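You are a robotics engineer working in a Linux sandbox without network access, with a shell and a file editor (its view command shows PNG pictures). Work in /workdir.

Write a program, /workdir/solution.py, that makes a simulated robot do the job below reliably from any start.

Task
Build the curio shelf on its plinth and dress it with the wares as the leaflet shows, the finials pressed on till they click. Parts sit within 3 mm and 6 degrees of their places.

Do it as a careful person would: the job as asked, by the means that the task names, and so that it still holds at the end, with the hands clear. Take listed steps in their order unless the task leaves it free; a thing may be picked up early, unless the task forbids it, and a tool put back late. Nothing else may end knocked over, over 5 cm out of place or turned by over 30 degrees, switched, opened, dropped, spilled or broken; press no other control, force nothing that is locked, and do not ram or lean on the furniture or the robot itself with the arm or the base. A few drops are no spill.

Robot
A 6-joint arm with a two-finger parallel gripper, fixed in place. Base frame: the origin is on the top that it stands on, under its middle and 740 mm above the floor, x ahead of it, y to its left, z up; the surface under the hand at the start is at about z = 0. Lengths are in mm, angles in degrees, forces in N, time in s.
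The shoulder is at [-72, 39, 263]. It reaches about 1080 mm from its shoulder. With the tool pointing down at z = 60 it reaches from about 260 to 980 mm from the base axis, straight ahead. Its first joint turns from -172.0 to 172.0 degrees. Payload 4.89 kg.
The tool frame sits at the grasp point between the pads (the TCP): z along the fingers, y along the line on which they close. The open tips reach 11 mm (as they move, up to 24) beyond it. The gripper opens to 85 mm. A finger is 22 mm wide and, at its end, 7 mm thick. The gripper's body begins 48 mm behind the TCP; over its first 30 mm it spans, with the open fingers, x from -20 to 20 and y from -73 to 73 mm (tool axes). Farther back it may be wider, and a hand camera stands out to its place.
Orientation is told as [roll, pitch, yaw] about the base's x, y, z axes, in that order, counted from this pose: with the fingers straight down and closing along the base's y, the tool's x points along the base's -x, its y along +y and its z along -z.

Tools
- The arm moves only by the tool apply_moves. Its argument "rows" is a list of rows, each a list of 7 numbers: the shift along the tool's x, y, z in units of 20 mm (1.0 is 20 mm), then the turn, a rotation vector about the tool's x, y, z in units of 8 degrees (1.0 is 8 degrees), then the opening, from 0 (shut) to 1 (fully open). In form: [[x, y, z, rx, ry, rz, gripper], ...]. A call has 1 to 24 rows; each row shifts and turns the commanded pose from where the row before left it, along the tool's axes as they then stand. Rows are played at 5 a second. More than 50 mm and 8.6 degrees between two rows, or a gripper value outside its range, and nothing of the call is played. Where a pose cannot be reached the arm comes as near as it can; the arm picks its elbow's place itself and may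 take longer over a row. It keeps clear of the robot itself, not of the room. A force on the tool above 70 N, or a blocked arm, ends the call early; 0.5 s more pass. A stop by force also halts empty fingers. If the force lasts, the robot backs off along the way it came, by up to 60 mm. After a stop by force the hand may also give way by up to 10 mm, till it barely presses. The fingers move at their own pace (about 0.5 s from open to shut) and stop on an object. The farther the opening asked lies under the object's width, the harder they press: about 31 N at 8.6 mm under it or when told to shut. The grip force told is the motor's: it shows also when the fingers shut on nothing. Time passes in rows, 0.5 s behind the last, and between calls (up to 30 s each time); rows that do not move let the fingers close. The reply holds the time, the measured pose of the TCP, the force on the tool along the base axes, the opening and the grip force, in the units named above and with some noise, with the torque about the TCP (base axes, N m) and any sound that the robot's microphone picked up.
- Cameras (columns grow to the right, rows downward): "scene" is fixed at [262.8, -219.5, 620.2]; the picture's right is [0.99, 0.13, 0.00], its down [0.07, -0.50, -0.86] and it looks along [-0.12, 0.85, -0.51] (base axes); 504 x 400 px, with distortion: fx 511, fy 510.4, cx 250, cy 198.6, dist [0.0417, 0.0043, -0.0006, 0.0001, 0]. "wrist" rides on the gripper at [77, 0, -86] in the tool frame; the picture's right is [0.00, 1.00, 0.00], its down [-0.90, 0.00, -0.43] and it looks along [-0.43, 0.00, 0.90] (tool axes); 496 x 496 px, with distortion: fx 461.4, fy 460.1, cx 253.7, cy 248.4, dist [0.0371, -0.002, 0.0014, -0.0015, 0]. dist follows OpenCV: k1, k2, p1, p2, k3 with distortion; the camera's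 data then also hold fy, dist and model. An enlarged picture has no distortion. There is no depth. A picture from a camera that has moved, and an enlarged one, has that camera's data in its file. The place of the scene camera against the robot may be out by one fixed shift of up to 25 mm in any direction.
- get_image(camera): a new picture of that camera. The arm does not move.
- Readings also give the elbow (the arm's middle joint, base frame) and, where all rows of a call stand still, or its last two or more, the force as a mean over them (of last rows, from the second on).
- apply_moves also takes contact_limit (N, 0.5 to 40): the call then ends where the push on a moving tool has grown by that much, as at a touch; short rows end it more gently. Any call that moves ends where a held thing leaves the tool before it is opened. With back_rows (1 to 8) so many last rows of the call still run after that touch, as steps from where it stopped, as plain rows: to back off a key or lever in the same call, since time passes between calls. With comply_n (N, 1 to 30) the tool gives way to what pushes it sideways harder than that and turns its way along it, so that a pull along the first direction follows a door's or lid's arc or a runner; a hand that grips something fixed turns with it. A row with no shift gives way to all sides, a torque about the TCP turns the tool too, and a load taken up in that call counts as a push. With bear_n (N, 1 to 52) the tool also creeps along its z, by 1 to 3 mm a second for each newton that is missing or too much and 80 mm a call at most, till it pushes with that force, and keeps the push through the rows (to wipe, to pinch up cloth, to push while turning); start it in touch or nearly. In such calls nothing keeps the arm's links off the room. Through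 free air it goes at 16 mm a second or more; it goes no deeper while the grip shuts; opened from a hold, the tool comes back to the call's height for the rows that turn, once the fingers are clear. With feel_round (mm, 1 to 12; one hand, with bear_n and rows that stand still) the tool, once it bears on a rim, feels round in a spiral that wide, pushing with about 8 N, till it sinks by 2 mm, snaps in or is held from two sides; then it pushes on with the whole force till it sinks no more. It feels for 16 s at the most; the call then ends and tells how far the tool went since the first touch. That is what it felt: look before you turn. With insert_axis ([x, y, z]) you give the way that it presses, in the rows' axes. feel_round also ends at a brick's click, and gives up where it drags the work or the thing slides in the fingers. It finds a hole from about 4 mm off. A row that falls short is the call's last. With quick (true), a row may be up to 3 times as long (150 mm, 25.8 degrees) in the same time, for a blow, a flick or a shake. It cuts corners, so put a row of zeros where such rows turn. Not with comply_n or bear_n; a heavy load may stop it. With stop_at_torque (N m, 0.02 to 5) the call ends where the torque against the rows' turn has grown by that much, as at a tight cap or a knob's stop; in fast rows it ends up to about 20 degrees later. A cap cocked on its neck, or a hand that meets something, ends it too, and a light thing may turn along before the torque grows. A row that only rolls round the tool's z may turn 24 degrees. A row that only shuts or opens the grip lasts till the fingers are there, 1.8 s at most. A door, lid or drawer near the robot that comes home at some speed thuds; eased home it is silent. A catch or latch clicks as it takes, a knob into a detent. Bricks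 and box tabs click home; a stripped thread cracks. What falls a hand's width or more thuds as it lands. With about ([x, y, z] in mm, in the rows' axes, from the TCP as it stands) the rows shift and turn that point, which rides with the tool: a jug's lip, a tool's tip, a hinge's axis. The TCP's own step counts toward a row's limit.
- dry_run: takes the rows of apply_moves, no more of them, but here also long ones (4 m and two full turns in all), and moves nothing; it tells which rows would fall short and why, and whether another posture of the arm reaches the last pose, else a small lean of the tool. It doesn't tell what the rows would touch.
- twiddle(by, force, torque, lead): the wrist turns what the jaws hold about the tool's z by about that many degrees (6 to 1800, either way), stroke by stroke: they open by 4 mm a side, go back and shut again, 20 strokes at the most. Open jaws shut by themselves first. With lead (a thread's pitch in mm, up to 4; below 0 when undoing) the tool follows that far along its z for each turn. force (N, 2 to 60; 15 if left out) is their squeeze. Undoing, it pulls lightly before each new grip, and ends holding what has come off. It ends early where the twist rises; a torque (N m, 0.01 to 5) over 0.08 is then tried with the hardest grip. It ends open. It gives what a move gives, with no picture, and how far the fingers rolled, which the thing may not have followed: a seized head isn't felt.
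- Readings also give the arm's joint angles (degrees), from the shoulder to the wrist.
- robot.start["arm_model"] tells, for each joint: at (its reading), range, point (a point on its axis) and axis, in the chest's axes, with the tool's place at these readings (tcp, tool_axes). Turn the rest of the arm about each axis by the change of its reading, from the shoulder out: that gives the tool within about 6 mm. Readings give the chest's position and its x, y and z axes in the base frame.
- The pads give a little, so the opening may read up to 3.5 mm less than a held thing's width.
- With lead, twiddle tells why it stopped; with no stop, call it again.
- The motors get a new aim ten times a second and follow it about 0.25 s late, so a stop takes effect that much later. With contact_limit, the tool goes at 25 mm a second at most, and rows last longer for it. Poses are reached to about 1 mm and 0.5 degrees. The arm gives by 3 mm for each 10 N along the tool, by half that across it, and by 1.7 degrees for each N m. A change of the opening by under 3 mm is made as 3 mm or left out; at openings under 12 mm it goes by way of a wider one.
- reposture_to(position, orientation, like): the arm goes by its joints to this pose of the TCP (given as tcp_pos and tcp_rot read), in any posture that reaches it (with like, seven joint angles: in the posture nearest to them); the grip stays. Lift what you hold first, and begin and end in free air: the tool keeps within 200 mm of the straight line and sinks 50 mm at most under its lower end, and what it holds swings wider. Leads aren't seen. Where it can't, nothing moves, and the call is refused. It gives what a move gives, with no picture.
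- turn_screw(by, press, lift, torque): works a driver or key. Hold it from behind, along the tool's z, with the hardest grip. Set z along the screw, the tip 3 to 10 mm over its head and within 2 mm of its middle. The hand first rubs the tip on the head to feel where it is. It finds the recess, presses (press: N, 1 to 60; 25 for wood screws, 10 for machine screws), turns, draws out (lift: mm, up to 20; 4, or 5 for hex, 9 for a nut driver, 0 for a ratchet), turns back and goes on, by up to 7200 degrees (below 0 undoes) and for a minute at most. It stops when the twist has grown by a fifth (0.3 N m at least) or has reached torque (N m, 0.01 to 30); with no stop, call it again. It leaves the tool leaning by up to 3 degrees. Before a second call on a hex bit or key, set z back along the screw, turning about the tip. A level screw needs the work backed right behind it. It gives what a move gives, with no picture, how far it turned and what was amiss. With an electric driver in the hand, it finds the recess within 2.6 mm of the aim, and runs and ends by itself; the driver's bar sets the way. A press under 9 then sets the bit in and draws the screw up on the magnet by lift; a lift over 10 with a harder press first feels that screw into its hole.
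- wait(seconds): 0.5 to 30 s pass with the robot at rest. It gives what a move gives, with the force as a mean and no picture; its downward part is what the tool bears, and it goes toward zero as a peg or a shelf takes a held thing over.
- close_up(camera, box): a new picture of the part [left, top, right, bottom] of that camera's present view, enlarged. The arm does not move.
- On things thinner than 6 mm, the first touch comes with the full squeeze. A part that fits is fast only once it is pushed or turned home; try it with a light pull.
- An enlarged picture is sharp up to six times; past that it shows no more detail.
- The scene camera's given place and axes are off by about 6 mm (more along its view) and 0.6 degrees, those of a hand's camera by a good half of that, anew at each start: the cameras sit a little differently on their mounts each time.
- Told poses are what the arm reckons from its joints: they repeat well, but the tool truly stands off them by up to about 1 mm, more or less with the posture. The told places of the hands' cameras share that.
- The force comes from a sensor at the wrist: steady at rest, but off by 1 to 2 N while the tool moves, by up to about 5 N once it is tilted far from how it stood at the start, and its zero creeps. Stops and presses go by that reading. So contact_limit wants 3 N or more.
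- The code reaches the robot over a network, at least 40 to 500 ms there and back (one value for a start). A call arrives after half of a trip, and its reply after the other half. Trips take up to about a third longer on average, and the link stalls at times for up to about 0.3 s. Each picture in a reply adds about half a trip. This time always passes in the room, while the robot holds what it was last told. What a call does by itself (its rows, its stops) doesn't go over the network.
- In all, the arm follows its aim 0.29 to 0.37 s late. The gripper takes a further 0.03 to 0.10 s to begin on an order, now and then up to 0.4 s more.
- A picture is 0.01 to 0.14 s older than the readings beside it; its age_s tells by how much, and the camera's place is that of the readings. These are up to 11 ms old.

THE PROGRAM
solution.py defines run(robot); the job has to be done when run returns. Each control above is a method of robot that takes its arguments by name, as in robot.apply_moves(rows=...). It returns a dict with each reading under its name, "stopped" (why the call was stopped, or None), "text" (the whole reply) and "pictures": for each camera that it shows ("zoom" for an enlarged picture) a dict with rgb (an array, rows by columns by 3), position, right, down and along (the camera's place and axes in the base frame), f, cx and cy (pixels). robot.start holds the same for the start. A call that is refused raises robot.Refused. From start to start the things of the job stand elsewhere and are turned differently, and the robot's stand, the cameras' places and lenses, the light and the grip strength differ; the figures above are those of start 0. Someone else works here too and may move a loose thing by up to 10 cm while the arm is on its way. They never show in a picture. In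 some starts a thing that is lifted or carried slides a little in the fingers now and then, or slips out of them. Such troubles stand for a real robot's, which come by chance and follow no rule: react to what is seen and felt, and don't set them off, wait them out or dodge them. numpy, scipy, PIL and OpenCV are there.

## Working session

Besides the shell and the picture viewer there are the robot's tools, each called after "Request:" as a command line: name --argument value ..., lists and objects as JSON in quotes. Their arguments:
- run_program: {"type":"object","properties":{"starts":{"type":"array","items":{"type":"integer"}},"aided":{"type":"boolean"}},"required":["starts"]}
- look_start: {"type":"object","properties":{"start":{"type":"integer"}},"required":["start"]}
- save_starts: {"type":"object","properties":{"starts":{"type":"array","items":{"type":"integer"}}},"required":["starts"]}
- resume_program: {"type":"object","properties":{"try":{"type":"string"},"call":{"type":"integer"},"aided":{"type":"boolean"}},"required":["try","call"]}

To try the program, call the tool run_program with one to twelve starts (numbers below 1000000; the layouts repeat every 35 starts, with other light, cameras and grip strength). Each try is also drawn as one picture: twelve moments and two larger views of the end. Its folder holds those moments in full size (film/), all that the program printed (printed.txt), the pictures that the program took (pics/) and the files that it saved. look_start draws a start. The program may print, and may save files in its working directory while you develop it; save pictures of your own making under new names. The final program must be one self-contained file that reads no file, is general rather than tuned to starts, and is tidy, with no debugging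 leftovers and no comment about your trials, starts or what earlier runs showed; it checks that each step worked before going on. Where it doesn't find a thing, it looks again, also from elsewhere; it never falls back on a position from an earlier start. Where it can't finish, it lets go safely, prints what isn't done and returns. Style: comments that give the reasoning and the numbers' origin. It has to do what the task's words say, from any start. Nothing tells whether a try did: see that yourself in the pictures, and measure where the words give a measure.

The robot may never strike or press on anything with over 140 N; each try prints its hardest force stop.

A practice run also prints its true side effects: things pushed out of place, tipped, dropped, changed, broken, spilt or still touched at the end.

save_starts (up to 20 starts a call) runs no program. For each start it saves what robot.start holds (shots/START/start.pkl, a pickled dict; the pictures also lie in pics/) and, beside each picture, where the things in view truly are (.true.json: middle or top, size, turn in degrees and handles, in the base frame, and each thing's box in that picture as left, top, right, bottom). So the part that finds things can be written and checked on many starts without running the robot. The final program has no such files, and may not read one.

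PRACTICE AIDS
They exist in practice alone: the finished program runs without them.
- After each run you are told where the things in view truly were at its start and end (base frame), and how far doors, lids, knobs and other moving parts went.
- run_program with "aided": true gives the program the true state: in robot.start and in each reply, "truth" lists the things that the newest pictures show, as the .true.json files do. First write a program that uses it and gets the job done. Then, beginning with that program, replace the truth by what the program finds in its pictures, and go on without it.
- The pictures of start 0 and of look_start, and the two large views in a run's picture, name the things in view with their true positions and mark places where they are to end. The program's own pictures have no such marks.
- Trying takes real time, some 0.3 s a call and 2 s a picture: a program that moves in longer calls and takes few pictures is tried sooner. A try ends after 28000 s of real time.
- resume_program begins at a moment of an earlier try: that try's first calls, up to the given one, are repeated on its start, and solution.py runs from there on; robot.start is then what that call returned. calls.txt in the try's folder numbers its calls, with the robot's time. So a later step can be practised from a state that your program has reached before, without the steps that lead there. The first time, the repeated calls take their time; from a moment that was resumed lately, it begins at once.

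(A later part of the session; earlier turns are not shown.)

Request:
run_program --starts '[196,197,198,199,200,201,202,203,204,205,206,207]' --aided true

```text
start 196: the program ran to its end; ended at 1477 s after 769 calls; force stops 0; side effects: none; picture: runs/073_start196/film.png
truly, at the start (base frame, mm): shelf plinth middle [393.0, -250.0, 11.0], turned -6.0 degrees; medium upright middle [449.0, 123.0, 48.0], turned -41.0 degrees; medium upright middle [498.0, 81.0, 48.0], turned -41.0 degrees; tallest upright middle [401.0, 164.0, 73.0], turned -41.0 degrees; short upright middle [522.0, 60.0, 38.0], turned -41.0 degrees; tall upright middle [425.0, 143.0, 63.0], turned -41.0 degrees; short upright middle [474.0, 102.0, 38.0], turned -41.0 degrees; long shelf board middle [751.0, -280.0, 5.0], turned -42.0 degrees; short shelf board middle [912.0, -250.0, 5.0], turned 123.0 degrees; top shelf board middle [645.0, -56.0, 9.0], turned -48.0 degrees; show cup middle [308.0, -27.0, 14.0], turned 14.0 degrees; show cup middle [311.0, 110.0, 14.0], turned -114.0 degrees; show cup middle [609.0, -225.0, 14.0], turned 143.0 degrees; bud vase middle [476.0, -86.0, 40.0], turned -72.0 degrees; show teapot middle [671.0, -361.0, 25.0], turned -109.0 degrees; show teapot lid middle [771.0, -477.0, 14.0], turned -15.0 degrees
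truly, at the end (base frame, mm): shelf plinth middle [393.0, -250.0, 11.0], turned -6.0 degrees; medium upright middle [274.0, -239.0, 52.0], turned 175.0 degrees; medium upright middle [393.0, -251.0, 52.0], turned -6.0 degrees; tallest upright middle [512.0, -262.0, 77.0], turned -5.0 degrees; short upright middle [444.0, -257.0, 162.0], turned -6.0 degrees; tall upright middle [301.0, -242.0, 137.0], turned -6.0 degrees; short upright middle [417.0, -254.0, 112.0], turned -5.0 degrees; long shelf board middle [345.0, -246.0, 87.0], turned -6.0 degrees; short shelf board middle [465.0, -258.0, 137.0], turned -5.0 degrees; top shelf board middle [373.0, -250.0, 191.0], turned -6.0 degrees; show cup middle [350.0, -247.0, 103.0], turned -140.0 degrees; show cup middle [480.0, -259.0, 153.0], turned -1.0 degrees; bud vase middle [454.0, -257.0, 59.0], turned -78.0 degrees; show teapot middle [366.0, -249.0, 214.0], turned -6.0 degrees; show teapot lid middle [372.0, -250.0, 243.0], turned -23.0 degrees; brass finial middle [462.0, -259.0, 204.0], turned -164.0 degrees
Trying again: test drop left finial.
The shelf is built and dressed.
calls 770 real 1496 cpu 195

start 197: the program ran to its end; ended at 3648 s after 1887 calls; force stops 1, the hardest at 70 N; side effects: none; picture: runs/073_start197/film.png
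truly, at the start (base frame, mm): shelf plinth middle [249.0, -610.0, 11.0], turned -92.0 degrees; medium upright middle [386.0, -338.0, 48.0], turned -93.0 degrees; medium upright middle [384.0, -402.0, 48.0], turned -93.0 degrees; tallest upright middle [389.0, -274.0, 73.0], turned -93.0 degrees; short upright middle [382.0, -434.0, 38.0], turned -93.0 degrees; tall upright middle [388.0, -306.0, 63.0], turned -93.0 degrees; short upright middle [385.0, -370.0, 38.0], turned -93.0 degrees; long shelf board middle [327.0, -864.0, 5.0], turned -86.0 degrees; short shelf board middle [450.0, -800.0, 5.0], turned -90.0 degrees; top shelf board middle [399.0, -601.0, 9.0], turned 105.0 degrees; show cup middle [252.0, -328.0, 14.0], turned -90.0 degrees; show cup middle [56.0, -417.0, 14.0], turned 146.0 degrees; show cup middle [492.0, -288.0, 14.0], turned 62.0 degrees; bud vase middle [207.0, -417.0, 40.0], turned 82.0 degrees; show teapot middle [211.0, -896.0, 25.0], turned -127.0 degrees; show teapot lid middle [150.0, -570.0, 14.0], turned -155.0 degrees
truly, at the end (base frame, mm): shelf plinth middle [249.0, -610.0, 11.0], turned -92.0 degrees; medium upright middle [253.0, -490.0, 52.0], turned 88.0 degrees; medium upright middle [249.0, -610.0, 52.0], turned -92.0 degrees; tallest upright middle [245.0, -729.0, 77.0], turned 88.0 degrees; short upright middle [392.0, -425.0, 38.0], turned -92.0 degrees; tall upright middle [252.0, -518.0, 137.0], turned -92.0 degrees; short upright middle [216.0, -347.0, 5.0], turned -150.0 degrees; long shelf board middle [250.0, -562.0, 87.0], turned -92.0 degrees; short shelf board middle [450.0, -800.0, 5.0], turned -90.0 degrees; top shelf board middle [349.0, -557.0, 9.0], turned 86.0 degrees; show cup middle [251.0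, -550.0, 33.0], turned -86.0 degrees; show cup middle [250.0, -567.0, 103.0], turned -45.0 degrees; show cup middle [492.0, -288.0, 14.0], turned 62.0 degrees; bud vase middle [247.0, -673.0, 59.0], turned 91.0 degrees; show teapot middle [594.0, -303.0, 25.0], turned -30.0 degrees; show teapot lid middle [150.0, -570.0, 14.0], turned -155.0 degrees
Trying again: test drop tallest upright.
Trying again: test drop red cup.
Trying again: the white cup isn't where it was.
Trying again: test drop lower short upright.
Trying again: the lower short upright isn't where it was.
Trying again: the lower short upright doesn't go into its place.
Trying again: the lower short upright doesn't go into its place.
Trying again: the lower short upright doesn't go into its place.
Trying again: the lower short upright doesn't go into its place.
Stopping: the lower short upright couldn't be put in its place.
Not in place: lower short upright, short board, upper short upright, blue cup, top board, left finial, right finial, teapot, lid.
calls 1888 real 2861 cpu 371

start 198: the program ran to its end; ended at 1673 s after 948 calls; force stops 0; side effects: none; picture: runs/073_start198/film.png
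truly, at the start (base frame, mm): shelf plinth middle [515.0, -296.0, 11.0], turned -158.0 degrees; medium upright middle [475.0, 37.0, 48.0], turned -55.0 degrees; medium upright middle [511.0, -16.0, 48.0], turned -55.0 degrees; tallest upright middle [438.0, 90.0, 73.0], turned -55.0 degrees; short upright middle [529.0, -42.0, 38.0], turned -55.0 degrees; tall upright middle [456.0, 63.0, 63.0], turned -55.0 degrees; short upright middle [493.0, 11.0, 38.0], turned -55.0 degrees; long shelf board middle [771.0, -349.0, 5.0], turned -153.0 degrees; short shelf board middle [884.0, -247.0, 5.0], turned -45.0 degrees; top shelf board middle [705.0, -121.0, 9.0], turned -57.0 degrees; show cup middle [298.0, -234.0, 14.0], turned -135.0 degrees; show cup middle [350.0, -143.0, 14.0], turned -70.0 degrees; show cup middle [596.0, 185.0, 14.0], turned 141.0 degrees; bud vase middle [442.0, -94.0, 40.0], turned 152.0 degrees; show teapot middle [629.0, -503.0, 25.0], turned 124.0 degrees; show teapot lid middle [575.0, -426.0, 14.0], turned -5.0 degrees
truly, at the end (base frame, mm): shelf plinth middle [515.0, -296.0, 11.0], turned -158.0 degrees; medium upright middle [626.0, -251.0, 52.0], turned -158.0 degrees; medium upright middle [515.0, -297.0, 52.0], turned 22.0 degrees; tallest upright middle [405.0, -342.0, 77.0], turned 22.0 degrees; short upright middle [467.0, -317.0, 162.0], turned 23.0 degrees; tall upright middle [600.0, -262.0, 137.0], turned 22.0 degrees; short upright middle [493.0, -306.0, 112.0], turned -158.0 degrees; long shelf board middle [560.0, -279.0, 87.0], turned -157.0 degrees; short shelf board middle [448.0, -324.0, 137.0], turned -158.0 degrees; top shelf board middle [534.0, -290.0, 191.0], turned 23.0 degrees; show cup middle [570.0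, -274.0, 33.0], turned -74.0 degrees; show cup middle [555.0, -280.0, 103.0], turned -10.0 degrees; show cup middle [435.0, -330.0, 153.0], turned 144.0 degrees; bud vase middle [457.0, -320.0, 59.0], turned 51.0 degrees; show teapot middle [539.0, -288.0, 214.0], turned -157.0 degrees; show teapot lid middle [534.0, -290.0, 243.0], turned -1.0 degrees
Trying again: test drop left medium upright.
Trying again: test drop middle medium upright.
Trying again: test drop vase.
Trying again: test drop long board.
Trying again: test drop tall upright.
Trying again: the lower short upright isn't where it was.
Trying again: the left finial isn't where it was.
Trying again: test drop right finial.
The shelf is built and dressed.
calls 949 real 2057 cpu 355

start 199: the program ran to its end; ended at 1345 s after 828 calls; force stops 0; side effects: none; picture: runs/073_start199/film.png
truly, at the start (base frame, mm): shelf plinth middle [270.0, -488.0, 11.0], turned -83.0 degrees; medium upright middle [389.0, -195.0, 48.0], turned -87.0 degrees; medium upright middle [392.0, -259.0, 48.0], turned -87.0 degrees; tallest upright middle [386.0, -131.0, 73.0], turned -87.0 degrees; short upright middle [394.0, -291.0, 38.0], turned -87.0 degrees; tall upright middle [388.0, -163.0, 63.0], turned -87.0 degrees; short upright middle [391.0, -227.0, 38.0], turned -87.0 degrees; long shelf board middle [233.0, -811.0, 5.0], turned 141.0 degrees; short shelf board middle [466.0, -813.0, 5.0], turned -102.0 degrees; top shelf board middle [394.0, -523.0, 9.0], turned -97.0 degrees; show cup middle [294.0, -251.0, 14.0], turned 96.0 degrees; show cup middle [124.0, -356.0, 14.0], turned 176.0 degrees; bud vase middle [476.0, -183.0, 40.0], turned -180.0 degrees; show teapot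 middle [68.0, -616.0, 25.0], turned 165.0 degrees; brass finial middle [122.0, -690.0, 8.0], turned 173.0 degrees; cup coaster middle [360.0, -52.0, 32.0], turned -90.0 degrees
truly, at the end (base frame, mm): shelf plinth middle [270.0, -488.0, 11.0], turned -83.0 degrees; medium upright middle [254.0, -370.0, 52.0], turned 97.0 degrees; medium upright middle [269.0, -488.0, 52.0], turned -83.0 degrees; tallest upright middle [285.0, -608.0, 77.0], turned 97.0 degrees; short upright middle [276.0, -540.0, 162.0], turned -82.0 degrees; tall upright middle [258.0, -397.0, 137.0], turned -82.0 degrees; short upright middle [273.0, -512.0, 112.0], turned -83.0 degrees; long shelf board middle [263.0, -441.0, 87.0], turned -82.0 degrees; short shelf board middle [279.0, -561.0, 137.0], turned -83.0 degrees; top shelf board middle [267.0, -469.0, 191.0], turned -83.0 degrees; show cup middle [263.0, -428.0, 33.0], turned 92.0 degrees; show cup middle [264.0, -444.0, 103.0], turned 95.0 degrees; bud vase middle [277.0, -550.0, 59.0], turned 157.0 degrees; show teapot middle [68.0, -616.0, 25.0], turned 165.0 degrees; show teapot lid middle [109.0, -467.0, 14.0], turned -42.0 degrees; brass finial middle [198.0, -667.0, 8.0], turned -133.0 degrees
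Trying again: test drop tallest upright.
Trying again: test drop left finial.
Stopping: the left finial is not to be seen.
Not in place: left finial, right finial, teapot, lid.
calls 829 real 1887 cpu 312

start 200: the program ran to its end; ended at 2257 s after 1214 calls; force stops 0; side effects: none; picture: runs/073_start200/film.png
truly, at the start (base frame, mm): shelf plinth middle [546.0, -152.0, 11.0], turned -43.0 degrees; medium upright middle [374.0, 107.0, 48.0], turned -30.0 degrees; medium upright middle [429.0, 75.0, 48.0], turned -30.0 degrees; tallest upright middle [318.0, 139.0, 73.0], turned -30.0 degrees; short upright middle [457.0, 59.0, 38.0], turned -30.0 degrees; tall upright middle [346.0, 123.0, 63.0], turned -30.0 degrees; short upright middle [402.0, 91.0, 38.0], turned -30.0 degrees; long shelf board middle [784.0, -306.0, 5.0], turned -68.0 degrees; short shelf board middle [948.0, -187.0, 5.0], turned -121.0 degrees; top shelf board middle [637.0, -23.0, 9.0], turned -43.0 degrees; show cup middle [417.0, -238.0, 14.0], turned -168.0 degrees; show cup middle [287.0, -126.0, 14.0], turned -127.0 degrees; show cup middle [544.0, 281.0, 14.0], turned -151.0 degrees; bud vase middle [234.0, -45.0, 40.0], turned -56.0 degrees; show teapot middle [533.0, -442.0, 25.0], turned 56.0 degrees; show teapot lid middle [715.0, -189.0, 14.0], turned -25.0 degrees
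truly, at the end (base frame, mm): shelf plinth middle [546.0, -152.0, 11.0], turned -43.0 degrees; medium upright middle [459.0, -70.0, 52.0], turned 137.0 degrees; medium upright middle [547.0, -152.0, 52.0], turned 137.0 degrees; tallest upright middle [634.0, -234.0, 77.0], turned -43.0 degrees; short upright middle [585.0, -186.0, 162.0], turned -43.0 degrees; tall upright middle [480.0, -88.0, 137.0], turned -43.0 degrees; short upright middle [564.0, -168.0, 112.0], turned -43.0 degrees; long shelf board middle [512.0, -119.0, 87.0], turned -43.0 degrees; short shelf board middle [600.0, -201.0, 137.0], turned -44.0 degrees; top shelf board middle [532.0, -137.0, 191.0], turned -43.0 degrees; show cup middle [502.0, -111.0, 33.0], turned -134.0 degrees; show cup middle [515.0, -121.0, 103.0], turned -92.0 degrees; show cup middle [611.0, -210.0, 153.0], turned 124.0 degrees; bud vase middle [593.0, -195.0, 59.0], turned -156.0 degrees; show teapot middle [528.0, -132.0, 214.0], turned -44.0 degrees; show teapot lid middle [533.0, -137.0, 243.0], turned -29.0 degrees
Trying again: test drop left medium upright.
Trying again: test drop middle medium upright.
Trying again: the red cup isn't where it was.
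Trying again: the red cup doesn't seem to sit well.
Trying again: test drop vase.
Trying again: test drop long board.
Trying again: test drop right finial.
The shelf is built and dressed.
calls 1215 real 2317 cpu 425

start 201: the program ran to its end; ended at 1528 s after 851 calls; force stops 0; side effects: none; picture: runs/073_start201/film.png
truly, at the start (base frame, mm): shelf plinth middle [603.0, -237.0, 11.0], turned -44.0 degrees; medium upright middle [460.0, 54.0, 48.0], turned -38.0 degrees; medium upright middle [510.0, 14.0, 48.0], turned -38.0 degrees; tallest upright middle [410.0, 93.0, 73.0], turned -38.0 degrees; short upright middle [535.0, -6.0, 38.0], turned -38.0 degrees; tall upright middle [435.0, 74.0, 63.0], turned -38.0 degrees; short upright middle [485.0, 34.0, 38.0], turned -38.0 degrees; long shelf board middle [875.0, -319.0, 5.0], turned -43.0 degrees; short shelf board middle [801.0, -554.0, 5.0], turned -57.0 degrees; top shelf board middle [704.0, -143.0, 9.0], turned -35.0 degrees; show cup middle [369.0, -268.0, 14.0], turned -160.0 degrees; show cup middle [447.0, -324.0, 14.0], turned 112.0 degrees; show cup middle [639.0, 168.0, 14.0], turned 43.0 degrees; bud vase middle [383.0, -151.0, 40.0], turned 30.0 degrees; show teapot middle [621.0, -601.0, 25.0], turned 179.0 degrees; show teapot lid middle [812.0, -439.0, 14.0], turned -147.0 degrees
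truly, at the end (base frame, mm): shelf plinth middle [603.0, -237.0, 11.0], turned -44.0 degrees; medium upright middle [518.0, -153.0, 52.0], turned 136.0 degrees; medium upright middle [603.0, -237.0, 52.0], turned -44.0 degrees; tallest upright middle [689.0, -320.0, 77.0], turned -44.0 degrees; short upright middle [641.0, -273.0, 162.0], turned -44.0 degrees; tall upright middle [538.0, -173.0, 137.0], turned -44.0 degrees; short upright middle [621.0, -254.0, 112.0], turned -44.0 degrees; long shelf board middle [569.0, -204.0, 87.0], turned -44.0 degrees; short shelf board middle [655.0, -288.0, 137.0], turned -44.0 degrees; top shelf board middle [589.0, -223.0, 191.0], turned -44.0 degrees; show cup middle [572.0, -207.0, 103.0], turned 103.0 degrees; show cup middle [666.0, -299.0, 153.0], turned 18.0 degrees; bud vase middle [648.0, -281.0, 59.0], turned 20.0 degrees; show teapot middle [585.0, -218.0, 214.0], turned -45.0 degrees; show teapot lid middle [589.0, -223.0, 243.0], turned -135.0 degrees; brass finial middle [654.0, -286.0, 204.0], turned 157.0 degrees
Trying again: the vase isn't where it was.
Trying again: test drop white cup.
Trying again: test drop short board.
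Trying again: test drop right finial.
The shelf is built and dressed.
calls 852 real 1699 cpu 248

start 202: the program ran to its end; ended at 1569 s after 913 calls; force stops 0; side effects: none; picture: runs/073_start202/film.png
truly, at the start (base frame, mm): shelf plinth middle [262.0, -525.0, 11.0], turned -99.0 degrees; medium upright middle [385.0, -234.0, 48.0], turned -90.0 degrees; medium upright middle [385.0, -298.0, 48.0], turned -90.0 degrees; tallest upright middle [385.0, -170.0, 73.0], turned -90.0 degrees; short upright middle [385.0, -330.0, 38.0], turned -90.0 degrees; tall upright middle [385.0, -202.0, 63.0], turned -90.0 degrees; short upright middle [385.0, -266.0, 38.0], turned -90.0 degrees; long shelf board middle [268.0, -797.0, 5.0], turned -117.0 degrees; short shelf board middle [397.0, -766.0, 5.0], turned -75.0 degrees; top shelf board middle [420.0, -492.0, 9.0], turned 81.0 degrees; show cup middle [468.0, -95.0, 14.0], turned 79.0 degrees; show cup middle [88.0, -237.0, 14.0], turned 24.0 degrees; show cup middle [262.0, -281.0, 14.0], turned -155.0 degrees; bud vase middle [176.0, -310.0, 40.0], turned -88.0 degrees; show teapot middle [117.0, -515.0, 25.0], turned 141.0 degrees; brass finial middle [166.0, -728.0, 8.0], turned -130.0 degrees
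truly, at the end (base frame, mm): shelf plinth middle [262.0, -525.0, 11.0], turned -99.0 degrees; medium upright middle [281.0, -407.0, 52.0], turned 81.0 degrees; medium upright middle [261.0, -525.0, 52.0], turned -99.0 degrees; tallest upright middle [243.0, -644.0, 77.0], turned -99.0 degrees; short upright middle [254.0, -576.0, 162.0], turned -99.0 degrees; tall upright middle [276.0, -434.0, 137.0], turned -99.0 degrees; short upright middle [258.0, -548.0, 112.0], turned -99.0 degrees; long shelf board middle [269.0, -477.0, 87.0], turned -99.0 degrees; short shelf board middle [251.0, -597.0, 137.0], turned -99.0 degrees; top shelf board middle [265.0, -505.0, 191.0], turned 81.0 degrees; show cup middle [271.0, -466.0, 33.0], turned 19.0 degrees; show cup middle [269.0, -482.0, 103.0], turned 8.0 degrees; show cup middle [249.0, -612.0, 153.0], turned -168.0 degrees; bud vase middle [252.0, -587.0, 59.0], turned -67.0 degrees; show teapot middle [265.0, -499.0, 214.0], turned -99.0 degrees; show teapot lid middle [264.0, -506.0, 243.0], turned 144.0 degrees
Trying again: test drop long board.
Trying again: test drop left finial.
Trying again: test drop right finial.
Trying again: the right finial slipped out of the fingers.
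The shelf is built and dressed.
calls 914 real 1995 cpu 320

start 203: the program ran to its end; ended at 2392 s after 1410 calls; force stops 0; side effects: none; picture: runs/073_start203/film.png
truly, at the start (base frame, mm): shelf plinth middle [245.0, 592.0, 11.0], turned 42.0 degrees; medium upright middle [-64.0, 506.0, 48.0], turned 38.0 degrees; medium upright middle [-13.0, 545.0, 48.0], turned 38.0 degrees; tallest upright middle [-114.0, 467.0, 73.0], turned 38.0 degrees; short upright middle [13.0, 565.0, 38.0], turned 38.0 degrees; tall upright middle [-89.0, 487.0, 63.0], turned 38.0 degrees; short upright middle [-38.0, 526.0, 38.0], turned 38.0 degrees; long shelf board middle [392.0, 830.0, 5.0], turned 21.0 degrees; short shelf board middle [279.0, 976.0, 5.0], turned 135.0 degrees; top shelf board middle [120.0, 698.0, 9.0], turned 45.0 degrees; show cup middle [228.0, 303.0, 14.0], turned 55.0 degrees; show cup middle [296.0, 373.0, 14.0], turned 148.0 degrees; bud vase middle [92.0, 272.0, 40.0], turned -135.0 degrees; show teapot middle [530.0, 597.0, 25.0], turned 144.0 degrees; show teapot lid middle [363.0, 517.0, 14.0], turned 170.0 degrees; brass finial middle [461.0, 699.0, 8.0], turned -88.0 degrees
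truly, at the end (base frame, mm): shelf plinth middle [245.0, 592.0, 11.0], turned 42.0 degrees; medium upright middle [155.0, 513.0, 52.0], turned -139.0 degrees; medium upright middle [245.0, 593.0, 52.0], turned 41.0 degrees; tallest upright middle [335.0, 672.0, 77.0], turned 42.0 degrees; short upright middle [283.0, 626.0, 162.0], turned 41.0 degrees; tall upright middle [175.0, 531.0, 137.0], turned -139.0 degrees; short upright middle [262.0, 608.0, 112.0], turned 41.0 degrees; long shelf board middle [209.0, 561.0, 87.0], turned 41.0 degrees; short shelf board middle [299.0, 640.0, 137.0], turned 41.0 degrees; top shelf board middle [229.0, 579.0, 191.0], turned 41.0 degrees; show cup middle [212.0, 564.0, 103.0], turned -74.0 degrees; show cup middle [310.0, 651.0, 153.0], turned -139.0 degrees; bud vase middle [292.0, 634.0, 59.0], turned -153.0 degrees; show teapot middle [224.0, 574.0, 214.0], turned 41.0 degrees; show teapot lid middle [230.0, 579.0, 243.0], turned -176.0 degrees; brass finial middle [296.0, 638.0, 204.0], turned 41.0 degrees
Trying again: test drop middle medium upright.
Trying again: test drop red cup.
Trying again: the vase slid in the fingers.
Trying again: test drop tall upright.
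Trying again: test drop white cup.
Trying again: the short board slipped out of the fingers.
Trying again: test drop upper short upright.
Trying again: test drop left finial.
Trying again: the left finial slipped out of the fingers.
The shelf is built and dressed.
calls 1411 real 2363 cpu 420

start 204: the program ran to its end; ended at 2257 s after 1262 calls; force stops 0; side effects: none; picture: runs/073_start204/film.png
truly, at the start (base frame, mm): shelf plinth middle [284.0, -546.0, 11.0], turned -90.0 degrees; medium upright middle [329.0, -231.0, 48.0], turned -88.0 degrees; medium upright middle [331.0, -295.0, 48.0], turned -88.0 degrees; tallest upright middle [327.0, -167.0, 73.0], turned -88.0 degrees; short upright middle [332.0, -327.0, 38.0], turned -88.0 degrees; tall upright middle [328.0, -199.0, 63.0], turned -88.0 degrees; short upright middle [330.0, -263.0, 38.0], turned -88.0 degrees; long shelf board middle [370.0, -775.0, 5.0], turned -90.0 degrees; short shelf board middle [450.0, -750.0, 5.0], turned -90.0 degrees; top shelf board middle [429.0, -492.0, 9.0], turned -98.0 degrees; show cup middle [172.0, -526.0, 14.0], turned 49.0 degrees; show cup middle [67.0, -371.0, 14.0], turned -96.0 degrees; show cup middle [149.0, -361.0, 14.0], turned 36.0 degrees; bud vase middle [419.0, -287.0, 40.0], turned -119.0 degrees; show teapot middle [229.0, -888.0, 25.0], turned -171.0 degrees; show teapot lid middle [424.0, -907.0, 14.0], turned -118.0 degrees
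truly, at the end (base frame, mm): shelf plinth middle [284.0, -546.0, 11.0], turned -90.0 degrees; medium upright middle [284.0, -427.0, 52.0], turned 90.0 degrees; medium upright middle [284.0, -546.0, 52.0], turned -90.0 degrees; tallest upright middle [284.0, -666.0, 77.0], turned 90.0 degrees; short upright middle [284.0, -598.0, 162.0], turned -90.0 degrees; tall upright middle [284.0, -454.0, 137.0], turned -90.0 degrees; short upright middle [284.0, -570.0, 112.0], turned -90.0 degrees; long shelf board middle [284.0, -498.0, 87.0], turned -90.0 degrees; short shelf board middle [284.0, -619.0, 137.0], turned -90.0 degrees; top shelf board middle [284.0, -526.0, 191.0], turned -90.0 degrees; show cup middle [284.0, -502.0, 103.0], turned -105.0 degrees; show cup middle [284.0, -634.0, 153.0], turned -153.0 degrees; bud vase middle [283.0, -608.0, 59.0], turned -149.0 degrees; show teapot middle [284.0, -519.0, 214.0], turned -91.0 degrees; show teapot lid middle [285.0, -526.0, 243.0], turned -172.0 degrees; brass finial middle [284.0, -436.0, 204.0], turned -26.0 degrees
Trying again: test drop tallest upright.
Trying again: test drop upper short upright.
Trying again: the top board slipped out of the fingers.
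Trying again: test drop top board.
Trying again: the left finial isn't where it was.
Trying again: test drop right finial.
The shelf is built and dressed.
calls 1263 real 2482 cpu 520

start 205: the program ran to its end; ended at 1634 s after 863 calls; force stops 0; side effects: none; picture: runs/073_start205/film.png
truly, at the start (base frame, mm): shelf plinth middle [547.0, -182.0, 11.0], turned -44.0 degrees; medium upright middle [431.0, 140.0, 48.0], turned -30.0 degrees; medium upright middle [486.0, 107.0, 48.0], turned -30.0 degrees; tallest upright middle [375.0, 172.0, 73.0], turned -30.0 degrees; short upright middle [513.0, 91.0, 38.0], turned -30.0 degrees; tall upright middle [403.0, 156.0, 63.0], turned -30.0 degrees; short upright middle [458.0, 123.0, 38.0], turned -30.0 degrees; long shelf board middle [785.0, -266.0, 5.0], turned -46.0 degrees; short shelf board middle [794.0, -165.0, 5.0], turned -47.0 degrees; top shelf board middle [608.0, -47.0, 9.0], turned -45.0 degrees; show cup middle [393.0, -184.0, 14.0], turned 105.0 degrees; show cup middle [330.0, -22.0, 14.0], turned 24.0 degrees; show cup middle [480.0, -277.0, 14.0], turned 12.0 degrees; bud vase middle [305.0, -128.0, 40.0], turned 47.0 degrees; show teapot middle [594.0, -455.0, 25.0], turned 18.0 degrees; show teapot lid middle [551.0, -330.0, 14.0], turned 86.0 degrees
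truly, at the end (base frame, mm): shelf plinth middle [547.0, -182.0, 11.0], turned -44.0 degrees; medium upright middle [461.0, -99.0, 52.0], turned 136.0 degrees; medium upright middle [547.0, -182.0, 52.0], turned -44.0 degrees; tallest upright middle [633.0, -265.0, 77.0], turned -44.0 degrees; short upright middle [584.0, -218.0, 162.0], turned -44.0 degrees; tall upright middle [481.0, -118.0, 137.0], turned -44.0 degrees; short upright middle [564.0, -198.0, 112.0], turned -44.0 degrees; long shelf board middle [513.0, -148.0, 87.0], turned -44.0 degrees; short shelf board middle [599.0, -232.0, 137.0], turned -44.0 degrees; top shelf board middle [532.0, -168.0, 191.0], turned -44.0 degrees; show cup middle [516.0, -151.0, 103.0], turned 40.0 degrees; show cup middle [609.0, -242.0, 153.0], turned -9.0 degrees; bud vase middle [593.0, -225.0, 59.0], turned 161.0 degrees; show teapot middle [527.0, -163.0, 214.0], turned -45.0 degrees; show teapot lid middle [533.0, -167.0, 243.0], turned 39.0 degrees; brass finial middle [597.0, -231.0, 204.0], turned -127.0 degrees
Trying again: test drop white cup.
Trying again: test drop short board.
Trying again: test drop upper short upright.
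Trying again: test drop top board.
Trying again: test drop right finial.
The shelf is built and dressed.
calls 864 real 2037 cpu 332

start 206: the program ran to its end; ended at 1339 s after 734 calls; force stops 0; side effects: none; picture: runs/073_start206/film.png
truly, at the start (base frame, mm): shelf plinth middle [499.0, -104.0, 11.0], turned 130.0 degrees; medium upright middle [515.0, 72.0, 48.0], turned -43.0 degrees; tallest upright middle [421.0, 159.0, 73.0], turned -43.0 degrees; short upright middle [539.0, 50.0, 38.0], turned -43.0 degrees; tall upright middle [444.0, 137.0, 63.0], turned -43.0 degrees; long shelf board middle [778.0, -264.0, 5.0], turned -49.0 degrees; short shelf board middle [813.0, -177.0, 5.0], turned -45.0 degrees; top shelf board middle [627.0, -80.0, 9.0], turned -47.0 degrees; show cup middle [349.0, -123.0, 14.0], turned 134.0 degrees; show cup middle [515.0, 226.0, 14.0], turned -83.0 degrees; show cup middle [394.0, -211.0, 14.0], turned 149.0 degrees; bud vase middle [227.0, -121.0, 40.0], turned 5.0 degrees; show teapot middle [763.0, -434.0, 25.0], turned -51.0 degrees; show teapot lid middle [525.0, -366.0, 14.0], turned 63.0 degrees; brass finial middle [656.0, -256.0, 8.0], turned -154.0 degrees; brass finial middle [906.0, -252.0, 8.0], turned -74.0 degrees
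truly, at the end (base frame, mm): shelf plinth middle [499.0, -104.0, 11.0], turned 130.0 degrees; medium upright middle [577.0, -196.0, 52.0], turned 130.0 degrees; medium upright middle [499.0, -105.0, 52.0], turned -50.0 degrees; tallest upright middle [421.0, -13.0, 77.0], turned -49.0 degrees; short upright middle [466.0, -66.0, 162.0], turned -49.0 degrees; tall upright middle [560.0, -175.0, 137.0], turned -49.0 degrees; short upright middle [484.0, -87.0, 112.0], turned -50.0 degrees; long shelf board middle [531.0, -142.0, 87.0], turned 130.0 degrees; short shelf board middle [452.0, -50.0, 137.0], turned 130.0 degrees; top shelf board middle [513.0, -121.0, 191.0], turned -49.0 degrees; show cup middle [528.0, -139.0, 103.0], turned -132.0 degrees; show cup middle [443.0, -39.0, 153.0], turned 159.0 degrees; bud vase middle [458.0, -57.0, 59.0], turned -20.0 degrees; show teapot middle [916.0, -386.0, 25.0], turned 59.0 degrees; show teapot lid middle [525.0, -366.0, 14.0], turned 63.0 degrees; brass finial middle [454.0, -53.0, 204.0], turned -160.0 degrees
Trying again: test drop left finial.
Trying again: test drop teapot.
Stopping: there is no way to take the teapot.
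Not in place: teapot, lid.
calls 735 real 1864 cpu 308

start 207: the program ran to its end; ended at 2059 s after 1013 calls; force stops 0; side effects: none; picture: runs/073_start207/film.png
truly, at the start (base frame, mm): shelf plinth middle [122.0, -517.0, 11.0], turned 11.0 degrees; medium upright middle [363.0, -314.0, 48.0], turned -85.0 degrees; medium upright middle [368.0, -378.0, 48.0], turned -85.0 degrees; tallest upright middle [357.0, -250.0, 73.0], turned -85.0 degrees; short upright middle [371.0, -410.0, 38.0], turned -85.0 degrees; tall upright middle [360.0, -282.0, 63.0], turned -85.0 degrees; short upright middle [366.0, -346.0, 38.0], turned -85.0 degrees; long shelf board middle [130.0, -777.0, 5.0], turned 4.0 degrees; short shelf board middle [372.0, -802.0, 5.0], turned -92.0 degrees; top shelf board middle [421.0, -598.0, 9.0], turned -95.0 degrees; show cup middle [44.0, -374.0, 14.0], turned -165.0 degrees; show cup middle [231.0, -328.0, 14.0], turned 93.0 degrees; show cup middle [323.0, -498.0, 14.0], turned 97.0 degrees; show teapot middle [270.0, -912.0, 25.0], turned -130.0 degrees; show teapot lid middle [305.0, -691.0, 14.0], turned -25.0 degrees; brass finial middle [178.0, -687.0, 8.0], turned -120.0 degrees
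truly, at the end (base frame, mm): shelf plinth middle [122.0, -517.0, 11.0], turned 11.0 degrees; medium upright middle [4.0, -539.0, 52.0], turned 11.0 degrees; medium upright middle [122.0, -517.0, 52.0], turned -169.0 degrees; tallest upright middle [240.0, -494.0, 77.0], turned -169.0 degrees; short upright middle [173.0, -506.0, 162.0], turned -169.0 degrees; tall upright middle [32.0, -535.0, 137.0], turned -169.0 degrees; short upright middle [146.0, -512.0, 112.0], turned -169.0 degrees; long shelf board middle [75.0, -526.0, 87.0], turned 11.0 degrees; short shelf board middle [194.0, -503.0, 137.0], turned 11.0 degrees; top shelf board middle [103.0, -521.0, 191.0], turned -169.0 degrees; show cup middle [64.0, -527.0, 33.0], turned -113.0 degrees; show cup middle [80.0, -525.0, 103.0], turned 26.0 degrees; show cup middle [209.0, -500.0, 153.0], turned 149.0 degrees; bud vase middle [183.0, -505.0, 59.0], turned -51.0 degrees; show teapot middle [97.0, -521.0, 214.0], turned 12.0 degrees; show teapot lid middle [103.0, -520.0, 243.0], turned -53.0 degrees
Trying again: test drop left medium upright.
Trying again: there is no clear way for the arm.
Trying again: test drop long board.
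Trying again: the short board slipped out of the fingers.
Trying again: the left finial slipped out of the fingers.
Trying again: test drop left finial.
Trying again: the left finial slipped out of the fingers.
Trying again: the left finial slipped out of the fingers.
Trying again: test drop right finial.
The shelf is built and dressed.
calls 1014 real 2239 cpu 387
```

```bash
cd /workdir/dev; ls; wc -l a_shapes.py b_vision.py c_arm.py d_world.py e_job.py; python3 ok3.py 073 2>&1 | tail -40
```

```text
a_shapes.py
b_vision.py
bias.py
bound.pkl
build.sh
c_arm.py
d_world.py
drops.py
dv.py
e1.py
e2.py
e3.py
e_job.py
ed.py
final.py
last.py
lib0.py
m1.py
m2.py
m3.py
m4.py
mont.py
mount20.pkl
moved.py
multi.py
ok.py
ok2.py
ok3.py
ov.py
ov2.py
ov3.py
p1.py
p10.py
p11.py
p12.py
p13.py
p14.py
p15.py
p2.py
p3.py
p4.py
p5.py
p55.py
p6.py
p7.py
p8.py
p9.py
placed.py
refit.py
resume.py
rs.py
shapefit.py
slides.py
t1.py
t10.py
t11.py
t12.py
t13.py
t14.py
t15.py
t16.py
t2.py
t20.py
t21.py
t22.py
t23.py
t24.py
t25.py
t26.py
t27.py
t28.py
t29.py
t3.py
t30.py
t31.py
t32.py
t33.py
t34.py
t35.py
t36.py
t37.py
t38.py
t39.py
t4.py
t40.py
t41.py
t42.py
t43.py
t44.py
t45.py
t46.py
t47.py
t48.py
t49.py
t5.py
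t50.py
t51.py
t52.py
t53.py
t54.py
t55.py
t56.py
t57.py
t58.py
t59.py
t6.py
t60.py
t61.py
t62.py
t63.py
t64.py
t65.py
t66.py
t67.py
t68.py
t69.py
t7.py
t70.py
t71.py
t72.py
t73.py
t74.py
t75.py
t76.py
t77.py
t78.py
t79.py
t8.py
t80.py
t81.py
t82.py
t83.py
t84.py
t85.py
t86.py
t87.py
t88.py
t89.py
t9.py
t90.py
t91.py
t92.py
t93.py
t94.py
t95.py
t96.py
t97.py
top.py
tr.sh
unused.py
util.py
wrap.py
x1.py
x2.py
x3.py
x4.py
x5.py
x6.py
x7.py
x8.py
xdrop.py
   388 a_shapes.py
   589 b_vision.py
   275 c_arm.py
   572 d_world.py
   903 e_job.py
  2727 total
073_start196 worst 2.3 brass finial@-110 MISSING; brass finial@70 MISSING
073_start197 worst 1.0 short upright@24 MISSING; short upright@52 MISSING; short shelf board@73 MISSING; top shelf board@-20 MISSING; show cup@88 MISSING; show teapot@-26.5 MISSING; show teapot lid@-20 MISSING; brass finial@-110 MISSING; brass finial@70
073_start198 worst 2.2 brass finial@-110 MISSING; brass finial@70 MISSING
073_start199 worst 1.2 show teapot@-26.5 MISSING; show teapot lid@-20 MISSING; brass finial@-110 MISSING; brass finial@70 MISSING
073_start200 worst 2.8 show cup@88 [-0.9  2.7 -0.3] tilt 0 yaw 0 (call 1214/1215); brass finial@-110 MISSING; brass finial@70 MISSING
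073_start201 worst 1.4 brass finial@-110 MISSING; brass finial@70 MISSING
073_start202 worst 1.3 brass finial@-110 MISSING
073_start203 worst 1.9 brass finial@-110 MISSING
073_start204 worst 1.1 brass finial@-110 MISSING; brass finial@70 MISSING
073_start205 worst 1.8 brass finial@-110 MISSING; brass finial@70 MISSING
073_start206 worst 2.4 show teapot@-26.5 MISSING; show teapot lid@-20 MISSING
073_start207 worst 2.0 brass finial@-110 MISSING
```

```bash
cd /workdir/dev; cat final.py; python3 final.py; python3 unused.py; wc ../solution.py; awk 'length>100' ../solution.py | head
```

```text
"""final.py : the deliverable, without the practice hooks"""
import re
parts=[]
for f in ('a_shapes.py','b_vision.py','c_arm.py','d_world.py','e_job.py'):
    lines=[l.rstrip() for l in open(f).read().split('\n') if not re.search(r'\bdbg(fit|snap)?\(',l)]
    parts.append('\n'.join(lines).strip('\n'))
s=re.sub(r'\n{4,}','\n\n\n','\n\n\n'.join(parts))+'\n'
open('../solution.py','w').write(s); compile(s,'solution.py','exec')
print(len(s.split('\n')),'lines;',sum(len(l)>100 for l in s.split('\n')),'over 100;',sum(len(l)>110 for l in s.split('\n')),'over 110')
2693 lines; 0 over 100; 0 over 110
unused ['_']
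undefined ['reason', 'refusal', 'trouble']
  2692  17585 135814 ../solution.py
```

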